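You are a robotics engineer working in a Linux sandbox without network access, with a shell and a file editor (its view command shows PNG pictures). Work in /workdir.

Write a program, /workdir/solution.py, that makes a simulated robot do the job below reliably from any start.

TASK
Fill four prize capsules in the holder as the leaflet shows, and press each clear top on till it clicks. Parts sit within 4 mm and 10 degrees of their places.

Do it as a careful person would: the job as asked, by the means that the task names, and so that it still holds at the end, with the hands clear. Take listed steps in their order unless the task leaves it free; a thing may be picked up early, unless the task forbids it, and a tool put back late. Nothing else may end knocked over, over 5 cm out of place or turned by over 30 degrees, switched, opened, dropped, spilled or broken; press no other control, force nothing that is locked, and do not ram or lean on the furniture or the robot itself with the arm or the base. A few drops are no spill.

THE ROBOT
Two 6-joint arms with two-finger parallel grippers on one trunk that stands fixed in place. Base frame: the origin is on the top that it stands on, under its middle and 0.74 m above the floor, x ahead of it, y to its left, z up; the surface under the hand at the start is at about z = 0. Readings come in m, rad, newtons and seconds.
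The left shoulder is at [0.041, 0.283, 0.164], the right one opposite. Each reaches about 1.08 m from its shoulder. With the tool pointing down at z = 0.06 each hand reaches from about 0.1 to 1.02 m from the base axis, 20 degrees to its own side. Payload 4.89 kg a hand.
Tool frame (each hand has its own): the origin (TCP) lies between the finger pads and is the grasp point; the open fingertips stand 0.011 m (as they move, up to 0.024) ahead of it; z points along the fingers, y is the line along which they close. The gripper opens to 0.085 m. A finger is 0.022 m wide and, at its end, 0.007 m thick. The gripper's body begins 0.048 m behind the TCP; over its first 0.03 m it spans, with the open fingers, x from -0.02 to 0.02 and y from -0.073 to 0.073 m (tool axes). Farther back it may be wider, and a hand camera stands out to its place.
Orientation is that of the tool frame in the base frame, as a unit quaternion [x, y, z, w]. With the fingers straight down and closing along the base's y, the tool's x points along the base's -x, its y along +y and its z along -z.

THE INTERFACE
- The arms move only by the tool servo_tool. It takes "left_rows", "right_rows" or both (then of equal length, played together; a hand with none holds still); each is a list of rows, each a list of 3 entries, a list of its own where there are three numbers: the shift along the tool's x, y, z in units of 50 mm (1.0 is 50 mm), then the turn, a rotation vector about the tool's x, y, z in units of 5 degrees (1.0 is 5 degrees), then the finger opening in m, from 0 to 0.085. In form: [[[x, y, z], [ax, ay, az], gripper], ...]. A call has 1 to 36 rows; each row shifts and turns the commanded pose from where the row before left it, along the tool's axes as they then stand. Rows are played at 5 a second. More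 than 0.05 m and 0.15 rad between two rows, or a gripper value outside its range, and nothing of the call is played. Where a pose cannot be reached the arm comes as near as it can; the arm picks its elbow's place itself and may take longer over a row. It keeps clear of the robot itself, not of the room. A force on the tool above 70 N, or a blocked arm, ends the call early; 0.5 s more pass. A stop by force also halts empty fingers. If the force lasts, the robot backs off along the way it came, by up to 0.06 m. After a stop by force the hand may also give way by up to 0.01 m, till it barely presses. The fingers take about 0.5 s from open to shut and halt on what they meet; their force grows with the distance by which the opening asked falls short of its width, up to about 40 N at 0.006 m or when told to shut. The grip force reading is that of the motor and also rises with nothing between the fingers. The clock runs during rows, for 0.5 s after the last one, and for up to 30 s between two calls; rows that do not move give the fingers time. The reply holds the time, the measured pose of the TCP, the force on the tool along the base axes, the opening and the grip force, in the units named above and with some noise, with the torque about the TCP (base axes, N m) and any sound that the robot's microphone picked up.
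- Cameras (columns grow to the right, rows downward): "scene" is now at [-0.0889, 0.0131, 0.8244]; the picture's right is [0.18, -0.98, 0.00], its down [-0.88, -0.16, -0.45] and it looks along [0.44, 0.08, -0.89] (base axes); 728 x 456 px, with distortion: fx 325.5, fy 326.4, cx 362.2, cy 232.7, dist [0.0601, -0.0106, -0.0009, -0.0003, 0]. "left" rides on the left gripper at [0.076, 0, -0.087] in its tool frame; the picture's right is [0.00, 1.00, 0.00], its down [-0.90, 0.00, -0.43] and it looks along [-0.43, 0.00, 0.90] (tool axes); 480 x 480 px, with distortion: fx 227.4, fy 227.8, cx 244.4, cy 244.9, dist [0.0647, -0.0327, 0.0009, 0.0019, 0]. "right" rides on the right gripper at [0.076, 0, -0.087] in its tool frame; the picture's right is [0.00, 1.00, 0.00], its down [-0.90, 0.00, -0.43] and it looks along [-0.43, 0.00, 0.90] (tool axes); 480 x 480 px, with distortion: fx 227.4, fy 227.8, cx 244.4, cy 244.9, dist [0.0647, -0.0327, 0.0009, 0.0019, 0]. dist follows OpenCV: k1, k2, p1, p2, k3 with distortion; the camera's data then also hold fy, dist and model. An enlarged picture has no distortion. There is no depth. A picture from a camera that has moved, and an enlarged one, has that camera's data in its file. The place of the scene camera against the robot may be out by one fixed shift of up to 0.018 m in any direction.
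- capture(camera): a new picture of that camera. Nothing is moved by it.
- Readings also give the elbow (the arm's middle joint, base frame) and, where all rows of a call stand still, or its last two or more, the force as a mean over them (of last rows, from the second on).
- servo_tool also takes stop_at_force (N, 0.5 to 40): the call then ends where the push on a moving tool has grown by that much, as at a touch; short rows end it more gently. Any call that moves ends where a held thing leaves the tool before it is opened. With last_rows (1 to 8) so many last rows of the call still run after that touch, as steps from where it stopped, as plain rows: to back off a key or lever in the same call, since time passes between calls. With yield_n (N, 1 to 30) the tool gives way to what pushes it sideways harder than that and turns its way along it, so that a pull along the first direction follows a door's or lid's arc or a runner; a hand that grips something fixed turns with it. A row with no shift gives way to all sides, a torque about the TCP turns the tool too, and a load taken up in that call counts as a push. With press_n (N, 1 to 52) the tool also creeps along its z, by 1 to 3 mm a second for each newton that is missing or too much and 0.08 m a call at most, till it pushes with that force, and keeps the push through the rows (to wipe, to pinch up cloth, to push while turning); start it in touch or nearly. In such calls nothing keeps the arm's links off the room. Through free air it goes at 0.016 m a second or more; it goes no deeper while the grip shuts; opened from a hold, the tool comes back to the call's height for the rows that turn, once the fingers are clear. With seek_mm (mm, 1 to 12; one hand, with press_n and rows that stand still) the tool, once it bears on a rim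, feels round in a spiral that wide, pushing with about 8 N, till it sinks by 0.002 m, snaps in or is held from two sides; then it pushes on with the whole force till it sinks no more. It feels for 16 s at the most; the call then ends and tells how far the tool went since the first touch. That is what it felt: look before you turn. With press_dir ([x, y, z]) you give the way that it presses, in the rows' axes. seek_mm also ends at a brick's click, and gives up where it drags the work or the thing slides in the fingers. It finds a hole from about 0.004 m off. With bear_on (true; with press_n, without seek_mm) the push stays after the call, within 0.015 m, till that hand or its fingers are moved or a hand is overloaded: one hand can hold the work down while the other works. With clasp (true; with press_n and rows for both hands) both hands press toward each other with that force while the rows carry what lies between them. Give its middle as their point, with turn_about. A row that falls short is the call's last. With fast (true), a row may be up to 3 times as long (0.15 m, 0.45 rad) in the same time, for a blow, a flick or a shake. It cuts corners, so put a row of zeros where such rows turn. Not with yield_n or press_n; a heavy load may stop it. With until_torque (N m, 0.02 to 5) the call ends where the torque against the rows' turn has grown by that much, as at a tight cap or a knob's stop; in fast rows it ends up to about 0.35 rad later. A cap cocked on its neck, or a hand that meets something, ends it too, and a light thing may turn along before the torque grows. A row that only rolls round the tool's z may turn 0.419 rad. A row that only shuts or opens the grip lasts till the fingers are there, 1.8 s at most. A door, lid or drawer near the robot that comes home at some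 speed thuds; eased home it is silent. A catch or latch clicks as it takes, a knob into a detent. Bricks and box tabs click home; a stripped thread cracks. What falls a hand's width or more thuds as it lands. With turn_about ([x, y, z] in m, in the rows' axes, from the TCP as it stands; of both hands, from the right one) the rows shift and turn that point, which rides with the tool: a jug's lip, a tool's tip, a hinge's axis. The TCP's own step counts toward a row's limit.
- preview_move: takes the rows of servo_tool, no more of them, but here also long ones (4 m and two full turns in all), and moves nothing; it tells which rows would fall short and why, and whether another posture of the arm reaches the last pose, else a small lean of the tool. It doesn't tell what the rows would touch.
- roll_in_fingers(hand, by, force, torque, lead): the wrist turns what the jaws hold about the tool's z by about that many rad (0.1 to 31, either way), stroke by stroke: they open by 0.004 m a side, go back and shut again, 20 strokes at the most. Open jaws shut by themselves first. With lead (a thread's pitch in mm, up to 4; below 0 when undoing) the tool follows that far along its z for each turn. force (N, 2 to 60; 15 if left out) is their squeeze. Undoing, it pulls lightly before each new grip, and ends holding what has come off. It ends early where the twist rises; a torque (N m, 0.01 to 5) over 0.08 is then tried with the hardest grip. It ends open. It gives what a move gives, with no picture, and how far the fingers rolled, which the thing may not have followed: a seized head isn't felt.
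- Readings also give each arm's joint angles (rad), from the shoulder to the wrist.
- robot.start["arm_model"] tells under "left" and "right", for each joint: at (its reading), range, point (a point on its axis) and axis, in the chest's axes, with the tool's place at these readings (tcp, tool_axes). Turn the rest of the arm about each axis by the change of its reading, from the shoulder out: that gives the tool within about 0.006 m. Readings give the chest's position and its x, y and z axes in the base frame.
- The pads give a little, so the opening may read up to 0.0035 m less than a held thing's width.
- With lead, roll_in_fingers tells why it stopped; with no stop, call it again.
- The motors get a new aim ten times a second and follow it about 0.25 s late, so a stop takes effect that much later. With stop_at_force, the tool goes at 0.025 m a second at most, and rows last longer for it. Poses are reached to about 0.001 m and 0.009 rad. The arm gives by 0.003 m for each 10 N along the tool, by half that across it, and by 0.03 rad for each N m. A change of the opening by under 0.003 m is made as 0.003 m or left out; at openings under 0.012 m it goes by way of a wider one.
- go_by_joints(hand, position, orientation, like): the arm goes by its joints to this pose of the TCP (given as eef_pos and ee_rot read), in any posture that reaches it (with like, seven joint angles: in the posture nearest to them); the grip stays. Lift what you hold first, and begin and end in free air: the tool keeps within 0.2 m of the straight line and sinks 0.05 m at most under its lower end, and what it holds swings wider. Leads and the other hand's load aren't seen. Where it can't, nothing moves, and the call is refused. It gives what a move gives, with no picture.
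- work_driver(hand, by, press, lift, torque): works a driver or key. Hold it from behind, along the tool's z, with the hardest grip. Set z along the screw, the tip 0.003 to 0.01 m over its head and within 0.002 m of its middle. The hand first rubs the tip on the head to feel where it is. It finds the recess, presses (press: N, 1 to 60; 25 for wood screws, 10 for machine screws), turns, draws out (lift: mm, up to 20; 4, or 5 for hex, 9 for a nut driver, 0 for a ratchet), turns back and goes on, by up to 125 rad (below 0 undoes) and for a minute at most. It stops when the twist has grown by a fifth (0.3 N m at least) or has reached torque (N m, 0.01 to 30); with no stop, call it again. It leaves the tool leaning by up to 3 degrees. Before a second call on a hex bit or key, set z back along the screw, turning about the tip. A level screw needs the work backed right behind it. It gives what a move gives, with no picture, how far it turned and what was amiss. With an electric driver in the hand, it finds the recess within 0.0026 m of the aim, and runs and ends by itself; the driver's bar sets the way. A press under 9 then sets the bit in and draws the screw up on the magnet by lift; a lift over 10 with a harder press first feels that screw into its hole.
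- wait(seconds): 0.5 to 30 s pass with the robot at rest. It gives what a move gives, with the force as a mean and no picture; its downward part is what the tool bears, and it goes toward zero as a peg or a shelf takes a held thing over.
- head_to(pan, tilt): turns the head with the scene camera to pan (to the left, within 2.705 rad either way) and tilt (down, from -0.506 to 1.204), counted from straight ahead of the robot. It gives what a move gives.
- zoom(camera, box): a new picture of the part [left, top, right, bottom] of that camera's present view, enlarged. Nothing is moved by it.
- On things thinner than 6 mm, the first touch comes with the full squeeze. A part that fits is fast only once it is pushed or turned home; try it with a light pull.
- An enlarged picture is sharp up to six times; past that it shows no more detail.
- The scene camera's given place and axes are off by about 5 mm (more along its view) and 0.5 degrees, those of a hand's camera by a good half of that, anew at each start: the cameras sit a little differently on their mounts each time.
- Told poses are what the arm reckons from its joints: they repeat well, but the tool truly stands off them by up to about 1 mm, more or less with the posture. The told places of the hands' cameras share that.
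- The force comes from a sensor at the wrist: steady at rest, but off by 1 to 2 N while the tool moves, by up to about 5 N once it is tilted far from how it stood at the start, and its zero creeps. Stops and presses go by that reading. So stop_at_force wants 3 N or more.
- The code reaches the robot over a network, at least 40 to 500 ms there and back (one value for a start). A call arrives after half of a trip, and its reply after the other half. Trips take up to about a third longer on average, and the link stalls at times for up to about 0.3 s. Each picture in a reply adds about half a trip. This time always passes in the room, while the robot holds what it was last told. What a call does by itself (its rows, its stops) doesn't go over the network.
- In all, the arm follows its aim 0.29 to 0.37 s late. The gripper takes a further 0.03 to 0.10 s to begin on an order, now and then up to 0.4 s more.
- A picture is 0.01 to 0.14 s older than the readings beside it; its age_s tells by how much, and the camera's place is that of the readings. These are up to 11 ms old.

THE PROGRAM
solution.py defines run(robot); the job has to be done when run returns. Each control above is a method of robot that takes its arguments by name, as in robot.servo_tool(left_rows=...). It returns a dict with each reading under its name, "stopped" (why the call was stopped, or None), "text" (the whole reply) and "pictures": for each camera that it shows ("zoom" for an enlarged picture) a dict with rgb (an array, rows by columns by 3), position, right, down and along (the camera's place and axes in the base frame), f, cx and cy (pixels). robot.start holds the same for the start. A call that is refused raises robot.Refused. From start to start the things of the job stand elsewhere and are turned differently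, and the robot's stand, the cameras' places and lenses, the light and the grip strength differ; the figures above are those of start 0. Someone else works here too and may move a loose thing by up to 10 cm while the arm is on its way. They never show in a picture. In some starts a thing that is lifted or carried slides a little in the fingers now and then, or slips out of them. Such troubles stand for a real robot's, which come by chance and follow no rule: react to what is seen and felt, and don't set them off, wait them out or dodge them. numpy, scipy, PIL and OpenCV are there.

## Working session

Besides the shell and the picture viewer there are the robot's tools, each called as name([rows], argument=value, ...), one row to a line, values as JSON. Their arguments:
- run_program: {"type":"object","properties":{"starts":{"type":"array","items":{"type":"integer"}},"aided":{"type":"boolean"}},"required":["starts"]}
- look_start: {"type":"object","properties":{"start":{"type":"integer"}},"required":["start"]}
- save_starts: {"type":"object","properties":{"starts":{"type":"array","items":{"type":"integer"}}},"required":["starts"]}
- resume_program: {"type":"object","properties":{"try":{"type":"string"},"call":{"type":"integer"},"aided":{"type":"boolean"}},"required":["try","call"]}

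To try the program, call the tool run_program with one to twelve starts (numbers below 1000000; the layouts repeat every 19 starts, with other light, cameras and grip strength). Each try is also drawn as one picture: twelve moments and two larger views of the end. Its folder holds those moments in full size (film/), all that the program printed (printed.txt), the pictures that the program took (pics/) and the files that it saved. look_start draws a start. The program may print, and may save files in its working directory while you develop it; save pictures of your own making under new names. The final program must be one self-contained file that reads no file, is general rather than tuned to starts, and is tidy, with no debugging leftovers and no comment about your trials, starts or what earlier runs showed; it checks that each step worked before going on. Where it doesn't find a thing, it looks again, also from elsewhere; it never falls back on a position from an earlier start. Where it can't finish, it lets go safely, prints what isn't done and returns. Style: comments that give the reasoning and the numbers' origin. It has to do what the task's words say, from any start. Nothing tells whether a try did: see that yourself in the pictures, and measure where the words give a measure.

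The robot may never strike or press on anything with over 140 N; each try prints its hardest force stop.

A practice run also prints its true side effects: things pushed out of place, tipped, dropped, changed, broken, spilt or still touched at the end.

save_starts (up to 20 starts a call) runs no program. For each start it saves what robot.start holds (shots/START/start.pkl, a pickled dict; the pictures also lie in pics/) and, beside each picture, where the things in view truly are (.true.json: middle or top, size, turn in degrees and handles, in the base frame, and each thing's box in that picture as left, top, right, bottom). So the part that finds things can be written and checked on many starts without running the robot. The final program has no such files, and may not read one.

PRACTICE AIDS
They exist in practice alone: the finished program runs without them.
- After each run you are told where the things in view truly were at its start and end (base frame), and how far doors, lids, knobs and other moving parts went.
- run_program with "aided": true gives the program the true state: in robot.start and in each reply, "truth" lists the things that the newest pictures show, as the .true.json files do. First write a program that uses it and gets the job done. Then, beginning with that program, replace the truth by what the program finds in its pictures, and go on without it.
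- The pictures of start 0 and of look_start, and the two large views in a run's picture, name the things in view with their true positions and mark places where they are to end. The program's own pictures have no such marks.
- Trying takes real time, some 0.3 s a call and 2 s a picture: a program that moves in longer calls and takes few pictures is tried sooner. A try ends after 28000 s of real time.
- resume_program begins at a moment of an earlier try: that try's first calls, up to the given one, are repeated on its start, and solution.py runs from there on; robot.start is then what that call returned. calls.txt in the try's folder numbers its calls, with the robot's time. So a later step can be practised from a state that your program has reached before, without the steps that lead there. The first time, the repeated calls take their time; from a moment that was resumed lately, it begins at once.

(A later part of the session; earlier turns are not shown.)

```bash
cd /workdir && ls dev tmp runs | head -150 && cat dev/build.sh && wc dev/*.py
```

```text
dev:
a_head.py
b1_view.py
b2_parts.py
base0.py
build.sh
c_move.py
d_survey.py
e_job.py
mock.py
off.py
rec.py
tools.py
x_base.py
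x_drop.py
x_drop2.py
x_exp1.py
x_exp2.py
z_debug.py

runs:
002_start0
003_start0
004_start0
005_start0
006_start0
007_start0
008_start0
009_start0
010_start0
011_start0
012_start27
012_start46
012_start65
012_start8
013_start19
013_start23
013_start30
014_start23
015_start19
015_start23
015_start30
015_start36
016_start24
016_start26
017_start26
018_start0
018_start23
018_start8
019_start0
019_start23
019_start8
020_start0
020_start23
020_start26
020_start8
021_start1
021_start10
021_start11
021_start12
021_start2
021_start3
021_start5
021_start6
021_start7
021_start9
022_start0
022_start23
023_start0
023_start12
023_start23
023_start3
024_start0
024_start12
024_start23

tmp:
a.png
b.png
built.py
c.png
cal0.npy
count
d2.py
fitholder.py
fitprobe.py
grip.py
holders.pkl
holders.py
layouts.pkl
leaf.png
leaf.py
m1.txt
m2.txt
mast.py
ov19.png
ov23.png
ov24.png
ov26.png
ov30.png
ov36.png
r1.py
s1.py
sheet.py
sheet0.png
sheet1.png
sheet2.png
sheet3.png
t1.py
t2.py
t3.py
t4.py
t5.py
t6.py
t7.py
t8.py
#!/bin/bash
cd /workdir/dev
cat a_head.py b1_view.py b2_parts.py c_move.py d_survey.py e_job.py > ../solution.py
[ "$1" = final ] || cat z_debug.py >> ../solution.py
python3 -c "import ast;ast.parse(open('/workdir/solution.py').read())"
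    59    316   2179 dev/a_head.py
   163    954   7506 dev/b1_view.py
   268   1818  14203 dev/b2_parts.py
    63    261   3409 dev/base0.py
   321   2182  16842 dev/c_move.py
   219   1376  11548 dev/d_survey.py
   523   3161  27715 dev/e_job.py
    64    245   3793 dev/mock.py
    15     52    873 dev/off.py
    24     85   1185 dev/rec.py
     9     52    565 dev/tools.py
    87    294   4726 dev/x_base.py
    61    276   3147 dev/x_drop.py
    97    525   5389 dev/x_drop2.py
   134    509   8578 dev/x_exp1.py
    43    176   2753 dev/x_exp2.py
   149    630   5437 dev/z_debug.py
  2299  12912 119848 total
```

```bash
cd /workdir && cat dev/a_head.py dev/b1_view.py dev/c_move.py
```

```text
"""Fill four prize capsules in their holder, as the leaflet shows, and click the tops on.

The leaflet's steps: each cup on the ring of its own colour; heart into blue, die into
pink; star into green, flower into yellow; a clear top on each.

The hand cameras do all the seeing.  A survey from above finds holder, leaflet and parts,
and the holder's rings then serve to calibrate each camera.  Every part is measured from
close by before it is gripped, again in the fingers, and once more where it has been put.

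Lengths are in metres and angles in radians, in the base frame unless said otherwise.
"""
import collections
import contextlib
import itertools

import cv2
import numpy as np
from scipy.optimize import minimize
from scipy.spatial.transform import Rotation

UP = np.array([0.0, 0.0, 1.0])
NONE = np.zeros((0, 3))

# ------------------------------------------------------------------ what is to be built
# Sizes were measured on the parts with the hand cameras and the fingers.

# The holder's frame: x points from the pink and blue rings to the yellow and green ones.
RINGS = {'green': (0.042, -0.042), 'yellow': (0.042, 0.042),
         'blue': (-0.042, -0.042), 'pink': (-0.042, 0.042)}
PRIZES = {'heart': 'blue', 'die': 'pink', 'star': 'green', 'flower': 'yellow'}
PLATE_HALF, PLATE_TOP = 0.083, 0.008
RING_INSIDE, RING_OUTSIDE, RING_TOP = 0.0162, 0.02875, 0.015
CUP_RADIUS, CUP_HEIGHT, CUP_FLOOR, LIP_INSIDE = 0.025, 0.028, 0.004, 0.019
TOP_RADIUS, TOP_HEIGHT = 0.0257, 0.027
TOP_SEAT = 0.031                 # height of a top's rim as it lies loose on its cup
LEAFLET_HALF, LEAFLET_BACK, LEAFLET_HEIGHT = 0.21, 0.193, 0.265


class Trouble(Exception):
    """A step did not work; the caller may try it anew."""


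def wrapped(angle, period=2 * np.pi):
    """The angle brought to within half a period of zero."""
    return (angle + period / 2) % period - period / 2


def about_z(angle):
    return Rotation.from_rotvec(angle * UP).as_matrix()


def heading(angle):
    """Level unit vectors at these angles."""
    return np.stack([np.cos(angle), np.sin(angle), np.zeros_like(angle)], -1)


def length(vectors):
    return np.sqrt((vectors * vectors).sum(-1))


# ------------------------------------------------------------------ pictures

# Hue in degrees, as (middle, half width), once the camera's colour cast is taken out.
HUES = {'yellow': (48, 14), 'green': (125, 35), 'blue': (210, 22), 'pink': (333, 13),
        'heart': (357, 13), 'star': (25, 13), 'flower': (277, 25)}
WAYS = heading(np.arange(60) * np.pi / 30)[:, :2]


def ramp(values, low, high):
    return np.clip((values - low) / (high - low), 0, 1)


def blurred(image, sigma):
    return cv2.GaussianBlur(image, (0, 0), sigma)


def sampled(image, pixels):
    pixels = pixels.astype(np.float32)
    return cv2.remap(image, pixels[..., 0], pixels[..., 1], cv2.INTER_LINEAR,
                     borderMode=cv2.BORDER_REPLICATE)


def saturation(image):
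    """The 0.08 keeps the grain of nearly black places from counting as colour."""
    return np.ptp(image, axis=2) / (image.max(2) + 0.08)


def likeness(image, colour):
    """From 0 to 1: how well each pixel shows one of the parts' colours."""
    middle, half = HUES[colour]
    off = abs(wrapped(cv2.cvtColor(image, cv2.COLOR_RGB2HSV)[..., 0] - middle, 360))
    return ramp(off, half + 3, half - 3) * ramp(saturation(image), 0.15, 0.35)


class View:
    """A hand camera's picture, with the camera's place corrected for its mount."""

    def __init__(self, picture, hand):
        self.picture, self.rgb = picture, picture['rgb']
        self.hand, self.pose = hand, hand.pose
        self.told_axes = Rotation.from_matrix(
            np.column_stack([picture[key] for key in ('right', 'down', 'along')])).as_matrix()
        self.use_mount(hand.mount)

    def use_mount(self, mount):
        self.place = self.picture['position'] + self.told_axes @ mount[:3]
        self.axes = self.told_axes @ cv2.Rodrigues(mount[3:])[0]
        return self

    def image(self):
        """RGB in which the grey table has no colour and a brightness of about 0.7."""
        return (self.rgb * (0.7 / self.hand.grey)).astype(np.float32)

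    def pixels(self, points):
        lens = self.picture
        local = (points - self.place) @ self.axes
        flat = local[..., :2] / np.maximum(local[..., 2:], 1e-3)
        if 'dist' in lens:
            k1, k2, p1, p2, _ = lens['dist']
            x, y = flat[..., 0], flat[..., 1]
            r2 = np.minimum(x * x + y * y, 2.5)     # the lens model folds back beyond the corners
            flat = flat * (1 + k1 * r2 + k2 * r2 * r2)[..., None] + np.stack(
                [2 * p1 * x * y + p2 * (r2 + 2 * x * x), 2 * p2 * x * y + p1 * (r2 + 2 * y * y)], -1)
        return flat * [lens['f'], lens.get('fy', lens['f'])] + [lens['cx'], lens['cy']]

    def on_level(self, pixel, height):
        """Where the ray through a pixel of an enlargement meets that height."""
        lens = self.picture
        ray = self.axes @ np.r_[(pixel - [lens['cx'], lens['cy']]) / lens['f'], 1.0]
        return self.place + ray * (height - self.place[2]) / ray[2]

    def scale(self, point):
        """Pixels to the metre at that point."""
        return self.picture['f'] / ((point - self.place) @ self.axes[:, 2])

    def inside(self, pixels, margin=2):
        return ((pixels > margin) & (pixels < np.array(self.rgb.shape[1::-1]) - 1 - margin)).all(-1)


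def turned_body(*profile):
    """Points of a round body from its profile of (radius, height)."""
    spokes = heading(np.arange(120) * np.pi / 60)
    return np.vstack([radius * spokes + height * UP for radius, height in profile])


def edges_near(image, sign, pixels, reach):
    """Offsets along WAYS to the strongest edge within reach, and whether there is one.

    With sign 1 the image must grow outward, with -1 fall; with 0 any change counts.
    """
    steps = np.linspace(-reach, reach, 2 * int(max(reach, 3)) + 1)
    strip = sampled(image, pixels[:, None] + steps[:, None] * WAYS[:, None])
    slope = np.gradient(strip.reshape(len(WAYS), len(steps), -1), steps, axis=1)
    strength = sign * slope[..., 0] if sign else length(slope)
    best = strength.argmax(1)
    inner = best.clip(1, len(steps) - 2)
    before, peak, after = (strength[np.arange(len(WAYS)), inner + k] for k in (-1, 0, 1))
    between = (before - after) / np.minimum(2 * (before - 2 * peak + after), -1e-9)
    within = ((pixels > 2) & (pixels < np.array(image.shape[1::-1]) - 3)).all(1)
    found = within & (best == inner) & (peak > 0.2 * np.percentile(peak, 75))
    return steps[inner] + between.clip(-1, 1) * (steps[1] - steps[0]), found


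def fit_outlines(outlines, guess, spread, reaches):
    """Fits values so that convex outlines fall on edges of the pictures.

    An outline is (image, sign, points, project), and project(values, points) gives pixels.
    In each round the outermost points are matched with edges within reach.  The spread says
    how far the guess is trusted.  Returns the values and the share of the outlines that fits.
    """
    values, spread = np.array(guess, float), np.array(spread, float)
    for reach in reaches:
        marks = []
        for image, sign, points, project in outlines:
            pixels = project(values, points)
            rim = (pixels @ WAYS.T).argmax(0)
            offset, found = edges_near(image, sign, pixels[rim], reach)
            marks.append((project, points[rim][found], WAYS[found],
                          ((pixels[rim] * WAYS).sum(1) + offset)[found]))

        def misses(trial):
            return np.concatenate([(project(trial, points) * ways).sum(1) - edge
                                   for project, points, ways, edge in marks])
        for _ in range(4):
            miss = misses(values)
            slopes = np.column_stack([misses(values + 0.01 * step) - miss for step in np.diag(spread)]) / 0.01
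            weighted = slopes.T / (1 + (miss / max(1.0, reach / 5)) ** 2)
            # Neighbouring edges err alike, so some thirty of them count as one against the guess.
            values = values - spread * np.linalg.solve(weighted @ slopes + 30 * np.eye(len(values)),
                                                       weighted @ miss + 30 * (values - guess) / spread)
    return values, (abs(misses(values)) < 1.5).sum() / (len(WAYS) * len(outlines))


# ------------------------------------------------------------------ the holder

def on_holder(holder, points):
    return points @ about_z(holder[2]).T + [holder[0], holder[1], 0.0]


def ring_middle(holder, colour):
    return on_holder(holder, np.r_[RINGS[colour], PLATE_TOP])


def fit_holder(views, holder):
    """Finds the camera's mount and the holder's place together from several sides.

    A mount error turns with the wrist and the holder does not, which tells the two apart.
    """
    hole = turned_body((RING_INSIDE, PLATE_TOP))
    wall = turned_body((RING_OUTSIDE, PLATE_TOP), (RING_OUTSIDE, RING_TOP))
    outlines = []
    for view in views:
        def project(values, points, view=view):
            return view.use_mount(values[3:]).pixels(on_holder(values, points))
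        image = blurred(saturation(view.image()), 0.8)
        for place in RINGS.values():
            outlines += [(image, 1, hole + np.r_[place, 0], project),
                         (image, -1, wall + np.r_[place, 0], project)]
    # The spreads are the mounts' stated errors: about 3 mm and 0.3 degrees.
    values, share = fit_outlines(outlines, np.r_[holder, np.zeros(6)],
                                 [0.02, 0.02, 0.1] + [0.003] * 3 + [0.005] * 3, (24, 12, 5, 3))
    return values[:3], values[3:], share

# ------------------------------------------------------------------ the arms and their room
# A pose is [x, y, z, yaw, pitch]: the TCP, the turn of the hand about the vertical (not
# wrapped, so that it tells how far the wrist is wound) and its lean about the closing line.

ARM_BASE = np.array([0.06, 0.42, 0.164])    # the left shoulder's hub, from arm_model
CAMERA_PLACE = np.array([0.076, 0.0, -0.087])
CAMERA_AXES = np.array([[0.0, -0.902, -0.4315], [1.0, 0.0, 0.0], [0.0, -0.4315, 0.902]])


def tool_axes(poses):
    """The tool's x, y and z as columns, for one pose or many."""
    yaw, pitch = poses[..., 3], poses[..., 4, None]
    ahead = heading(yaw)
    return np.stack([np.sin(pitch) * UP - np.cos(pitch) * ahead, heading(yaw + np.pi / 2),
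                     -np.cos(pitch) * UP - np.sin(pitch) * ahead], -1)


def pose_with(local, point, yaw, pitch=0.0):
    """The pose that puts a point of the tool frame on a point of the room."""
    pose = np.array([0.0, 0.0, 0.0, yaw, pitch])
    pose[:3] = point - tool_axes(pose) @ local
    return pose


def backed(pose, distance):
    """The pose drawn back along the fingers."""
    return np.concatenate([pose[..., :3] - distance * tool_axes(pose)[..., 2], pose[..., 3:]], -1)


def raised(pose, height):
    return pose + [0.0, 0.0, height, 0.0, 0.0]


def fingertip(gap):
    """How far the fingertips stand ahead of the TCP: they swing on links of 57 mm."""
    return np.sqrt(0.057 ** 2 - (gap / 2 - 0.0052) ** 2) - 0.0321


def arm_links(side, poses):
    """The links as capsules (end, end, radius), and the room in rad to the joints' limits.

    Lengths and limits are those of arm_model, in the elbow-up posture that the arms keep.
    The right arm is worked out as the left one's mirror image.
    """
    poses = poses * [1, side, 1, side, 1]
    tcp, axes = poses[:, :3], tool_axes(poses)
    fingers = axes[:, :, 2]
    wrist = tcp - 0.242 * fingers - ARM_BASE
    radius = length(wrist[:, :2])
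    swing = np.arctan2(wrist[:, 1], wrist[:, 0]) + np.arcsin(np.minimum(1, 0.134 / radius))
    out, across = heading(swing), heading(swing + np.pi / 2)
    hinge = np.cross(fingers, across)
    hinge /= length(hinge)[:, None]
    target = wrist - 0.1 * hinge
    reach, rise = (target * out).sum(1), target[:, 2]
    bend = np.arccos(np.clip((reach ** 2 + rise ** 2 - 0.425 ** 2 - 0.392 ** 2)
                             / (2 * 0.425 * 0.392), -1, 1))
    lift = np.arctan2(reach, rise) - np.arctan2(0.392 * np.sin(bend), 0.425 + 0.392 * np.cos(bend))
    nod = lift + bend + np.pi / 2 - np.arctan2((hinge * out).sum(1), hinge[:, 2])
    roll = np.arctan2(-(axes[:, :, 1] * hinge).sum(1), -(axes[:, :, 0] * hinge).sum(1))
    roll = poses[:, 3] - swing + wrapped(roll - poses[:, 3] + swing)
    slack = np.min([2.862 - bend, bend - 0.3, lift + 1.65, 4.76 - nod, 3.054 - abs(roll),
                    2.0 - abs(swing), 10 * (radius - 0.145)], 0)
    hub = ARM_BASE + 0 * out
    elbow = hub + 0.425 * (np.sin(lift)[:, None] * out + np.cos(lift)[:, None] * UP)
    knee = hub + target
    links = {'base': (hub * [1, 1, 0], hub + 0.02 * UP, 0.06),
             'shoulder': (hub - 0.038 * across, hub - 0.158 * across, 0.06),
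             'upper arm': (hub - 0.138 * across, elbow - 0.138 * across, 0.05),
             'elbow': (elbow - 0.027 * across, elbow - 0.147 * across, 0.055),
             'forearm': (elbow - 0.007 * across, knee + 0.127 * across, 0.038),
             'wrist 1': (knee + 0.147 * across, knee + 0.007 * across, 0.04),
             'wrist 2': (knee - 0.01 * hinge, knee + 0.11 * hinge, 0.04),
             'wrist 3': (hub + wrist - 0.02 * fingers, tcp - 0.11 * fingers, 0.04)}
    mirror = np.array([1, side, 1])
    return {name: (a * mirror, b * mirror, r) for name, (a, b, r) in links.items()}, slack


def hand_balls(gap):
    """The hand as balls [x, y, z, radius] of the tool frame: (fingers, all the rest)."""
    tip = fingertip(gap)
    fingers, body = [], [[0.08, 0, -0.097, 0.024], [0.055, 0, -0.115, 0.012],
                         [-0.04, 0, -0.095, 0.02], [0, 0, -0.11, 0.04]]
    for s in (-1, 1):
        # A finger is 22 mm wide, 7 mm thick at its end and 13 mm from 6 mm up.
        fingers += [[x, s * (gap / 2 + y), tip - back, 0.004] for x in (-0.008, 0, 0.008)
                    for y, back in ((0.004, 0.004), (0.010, 0.010), (0.010, 0.020), (0.010, 0.030))]
        body += [[0, s * (gap / 2 + 0.019), tip - 0.048, 0.016], [0, s * (gap / 4 + 0.04), -0.05, 0.016],
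                 [0, s * 0.056, -0.075, 0.016], [0, s * 0.022, -0.07, 0.026]]
    return np.array(fingers), np.array(body)


def load_balls(thing):
    """A held thing as a wreath of balls that are as thick as it is."""
    half = thing.model.depth(np.eye(3))
    middles = thing.place + (thing.model.radius + 0.002 - half) * heading(np.arange(8) * np.pi / 4) @ thing.axes.T
    return np.column_stack([middles, np.full(8, half)])


def to_capsule(points, a, b, radius):
    a, along = np.atleast_2d(a)[:, None], np.atleast_2d(b - a)[:, None]
    share = np.clip(((points - a) * along).sum(-1) / (along * along).sum(-1), 0, 1)
    return length(points - a - share[..., None] * along) - radius


def to_box(points, middle, half):
    beyond = abs(points - middle) - half
    return length(np.maximum(beyond, 0)) + np.minimum(beyond.max(-1), 0)


def to_post(points, place, radius, top):
    aside, above = length(points[..., :2] - place[:2]) - radius, points[..., 2] - top
    return np.where((aside > 0) & (above > 0), np.hypot(aside, above), np.maximum(aside, above))


def to_pole(points):
    """The leaning pole of the camera mast between the arms."""
    return to_capsule(points, 0.1 * UP, np.array([-0.14, 0, 0.75]), 0.02)


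def to_mast(points):
    return np.min([to_pole(points), to_post(points, np.zeros(2), 0.05, 0.042),
                   to_box(points, [-0.0175, 0, 0.0965], [0.0925, 0.027, 0.0085])], 0)


def between(start, end, step, turn):
    """Poses on the straight way, the end included, at most that step and turn apart."""
    count = np.ceil(max(length(end[:3] - start[:3]) / step, abs(end[3:] - start[3:]).sum() / turn, 1))
    return np.linspace(start, end, int(count) + 1)[1:]


class Hand:
    """One arm with its gripper and camera."""

    def __init__(self, robot, name, table):
        self.robot, self.name, self.table = robot, name, table
        self.side = 1 if name == 'left' else -1
        # Out to the side, so that even this arm's shoulder is turned out of the other's way.
        self.parking = np.array([0.3, self.side * 0.6, 0.33, 0.0, 0.0])
        self.mount = np.zeros(6)    # how the camera truly sits against its told place
        self.grey = None            # the table's colour in this camera
        self.holder = None          # [x, y, yaw] as this arm finds it; the arms differ by 1 mm
        self.load = None            # the thing that is held
        self.failed = []            # poses that did not work, and are not tried again
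        self.pose = np.zeros(5)
        self.aim = np.eye(3)        # the commanded tool axes
        self.take(robot.start)
        self.opening = min(self.gap, 0.085)

    def take(self, reply):
        """Notes the readings, and counts further rows from where the tool really is."""
        def read(key):
            return reply[f'{self.name}_{key}']
        self.place = np.array(read('eef_pos'))
        self.axes = Rotation.from_quat(read('ee_rot')).as_matrix()
        self.gap, self.squeeze = read('finger_gap'), read('grip_force')
        self.table.clicks += any('snap' in line or 'click' in line
                                 for line in reply['text'].splitlines() if line.startswith('heard'))
        self.pose = np.r_[self.place, self.pose[3:]]
        # Turns are reached to 0.009 rad; beyond that the arm has fallen short of its aim.
        if Rotation.from_matrix(self.aim.T @ self.axes).magnitude() > 0.015:
            joints = read('joint angles')
            wound = self.side * (joints[6] - joints[0])
            yaw = np.arctan2(-self.axes[0, 1], self.axes[1, 1])
            self.pose[3:] = wound + wrapped(yaw - wound), np.arctan2(self.axes[2, 0], -self.axes[2, 2])
            self.aim = self.axes

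    def holds(self):
        """Whether the fingers are pressing on something that keeps them apart."""
        return self.gap > self.opening + 0.001 and self.squeeze > 5

    def at(self, pose):
        return length((self.pose - pose) / [0.005, 0.005, 0.005, 0.03, 0.03]) < 1

    def rows(self, poses, step, turn):
        """Rows that lead straight through the poses, each with the pose that it makes for."""
        rows, place, axes = [], self.place, self.aim
        for start, end in zip([self.pose, *poses], poses):
            for pose in between(start, end, step, turn):
                spin = Rotation.from_matrix(axes.T @ tool_axes(pose)).as_rotvec()
                parts = 1 + int(length(spin) / (turn + 0.015))
                rows += [([((pose[:3] - place) @ axes * (part == 0) / 0.05).tolist(),
                           (np.degrees(spin) / parts / 5).tolist(), self.opening], pose) for part in range(parts)]
                place, axes = pose[:3], tool_axes(pose)
        return rows

    def play(self, *poses, gap=None, step=0.04, still=2, **options):
        """Goes straight through the poses and settles.  Returns why it stopped early, or None."""
        self.opening = float(self.opening if gap is None else gap)
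        rows = self.rows(poses, step, 0.13) + [([[0, 0, 0], [0, 0, 0], self.opening], None)] * still
        for first in range(0, len(rows), 36):
            batch = rows[first:first + 36]
            reply = self.robot.servo_tool(**{f'{self.name}_rows': [row for row, _ in batch]}, **options)
            for pose in [pose for _, pose in batch if pose is not None][-1:]:
                self.pose, self.aim = pose, tool_axes(pose)
            self.take(reply)
            if reply['stopped']:
                break
        return reply['stopped']

    def set_gap(self, gap):
        self.play(gap=gap, still=4)

    def room(self, poses, gap, ignore=None):
        """For each pose, the room that is left beyond the safety margins; below 0 it is blocked."""
        poses = np.atleast_2d(poses)
        links, slack = arm_links(self.side, poses)
        fingers, body = hand_balls(gap)
        balls = np.vstack([body, fingers] + ([] if self.load is None else [load_balls(self.load)]))
        hand = poses[:, None, :3] + np.einsum('nij,kj->nki', tool_axes(poses), balls[:, :3])
        hand_radius = balls[:, 3]
        arm = np.concatenate([np.linspace(*links[name][:2], 5, axis=1)
                              for name in ('wrist 1', 'wrist 2', 'wrist 3', 'forearm')], 1)
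        both = np.concatenate([hand, arm], 1)
        radius = np.r_[hand_radius, np.full(arm.shape[1], 0.04)]
        spans = [self.table.to_fixtures(both) - radius - 0.006,
                 self.table.to_things(hand, ignore) - hand_radius - 0.0015,
                 hand[:, :len(body), 2] - body[:, 3] - 0.008,
                 to_mast(both) - radius - 0.012]
        # The controller refuses to come within about 0.04 of the robot's own links.
        spans += [to_pole(both) - radius - 0.04, to_capsule(hand, *links['forearm']) - hand_radius - 0.04]
        spans += [to_pole(np.linspace(*links[name][:2], 6, axis=1)) - links[name][2] - 0.04
                  for name in ('upper arm', 'elbow')]
        spans += [(to_capsule(both, *links[name]) - radius - 0.04)[:, :-5]
                  for name in ('base', 'shoulder', 'upper arm')]
        other = self.table.hands[self.side > 0]
        spans += [to_capsule(both, *link) - radius - 0.045
                  for link in arm_links(other.side, other.parking[None])[0].values()]
        return np.min([span.min(1) for span in spans] + [0.1 * (slack - 0.08)], 0)

    def choice(self, poses, gap, ignore=None):
        """A cost for each pose: small if it is roomy and untried, and endless if it is blocked."""
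        room = self.room(poses, gap, ignore)
        cost = np.where(room < 0, np.inf, 2 * ramp(room, 0.006, 0.0))
        for pose in self.failed:
            cost += 10 * (length((poses - pose) / [0.03, 0.03, 0.07, 0.3, 0.2]) < 1)
        return cost

    def clear(self, way, gap):
        """Whether the straight legs of a way are free; leaving a tight spot is allowed."""
        for start, end in zip([self.pose, *way], way):
            room = self.room(np.vstack([start, between(start, end, 0.008, 0.1)]), gap)
            if room.min() < min(0.0, room[0] - 0.001) or (end is not way[-1] and room[-1] < -0.002):
                return False
        return True

    def ways_to(self, goal):
        """Ways to the goal, the best first: straight, over a lift, or by way of open spots."""
        start = self.pose
        if self.load is not None:
            for route in self.table.routes(start[:2], goal[:2]):
                shares = np.cumsum(length(np.diff(route, axis=0)) + 1e-6)
                way = [np.r_[spot, start[2:] + (goal[2:] - start[2:]) * share / shares[-1]]
                       for spot, share in zip(route[1:], shares)]
                yield way
                yield [raised(pose, 0.022) for pose in [start] + way] + [goal]
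        yield [goal]
        for height in (0.085, 0.12, 0.17):
            yield [raised(pose, max(0.0, height - pose[2])) for pose in (start, goal)] + [goal]
        for height, x, y in itertools.product((0.13, 0.25), (0.28, 0.36, 0.2), (0.12, 0.25, 0.0, 0.38)):
            spot = np.array([x, self.side * y, height])
            yield [np.r_[spot, (start[3:] + goal[3:]) / 2], goal]
            for back in (0.0, 0.04):
                yield [backed(start, back), np.r_[spot, start[3:]], np.r_[spot, start[3], 0.0],
                       np.r_[spot, goal[3], 0.0], np.r_[spot, goal[3:]], backed(goal, back), goal]

    def travel(self, goal, gap=None):
        """Goes to a pose in free air by a way that the controller accepts; gently with a load."""
        widest = max(self.gap, gap or 0.0)
        free = (way for way in self.ways_to(goal) if self.clear(way, widest))
        for way in itertools.islice(free, 8):
            rows = [row for row, _ in self.rows(way, 0.3, 0.6)]
            if 'fall short' not in self.robot.preview_move(**{f'{self.name}_rows': rows})['text']:
                stopped = self.play(*way, gap=gap, step=0.04 if self.load is None else 0.025)
                if not stopped and not self.at(goal):
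                    stopped = self.play(goal, still=4)      # after a long way the arm may lag
                if self.load is not None and not self.holds():
                    raise Trouble('the part slipped out of the fingers')
                if not stopped and self.at(goal):
                    return
                break
        self.failed.append(goal)
        raise Trouble(f'the {self.name} hand cannot get to {np.round(goal, 2)}')

    def land(self, goal):
        """Goes straight to the goal, feeling for obstacles.  Returns how far short it ended.

        The arm ignores steps under about 1 mm, so the last 6 mm are one fresh step,
        counted from the measured pose; that lands within about 0.5 mm.
        """
        back = self.place - goal[:3]
        short = np.r_[goal[:3] + 0.006 * back / length(back), goal[3:]]
        for _ in range(3):
            if self.play(short, step=0.004, stop_at_force=5) or self.play(goal, step=0.002, stop_at_force=5):
                break
            if length(self.place[:2] - goal[:2]) < 0.0008:
                break
        return length(self.place - goal[:3])

    def withdraw(self, distance):
        self.play(backed(self.pose, distance), step=0.015)

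    def park(self):
        if length(self.place - self.parking[:3]) > 0.02:
            self.travel(self.parking)

    def look(self, point=None, radius=None):
        """A picture: the whole view, or an enlargement of that radius round a point."""
        if point is None:
            return View(self.robot.capture(camera=self.name)['pictures'][self.name], self)
        lens = dict(self.robot.start['pictures'][self.name], position=self.place + self.axes @ CAMERA_PLACE)
        lens.update(zip(('right', 'down', 'along'), (self.axes @ CAMERA_AXES).T))
        whole = View(lens, self)
        pixels = whole.pixels(point + radius * np.vstack([whole.axes.T[:2], -whole.axes.T[:2]]))
        # A box of a sixth of the picture gives all the sharpness there is.
        size = np.array(whole.rgb.shape[1::-1])
        half = np.clip(np.ptp(pixels, axis=0).max() / 2, size.min() / 12, size.min() / 2)
        middle = np.clip(pixels.mean(0), half, size - half)
        box = np.r_[middle - half, middle + half].round().astype(int).tolist()
        return View(self.robot.zoom(camera=self.name, box=box)['pictures']['zoom'], self)
```

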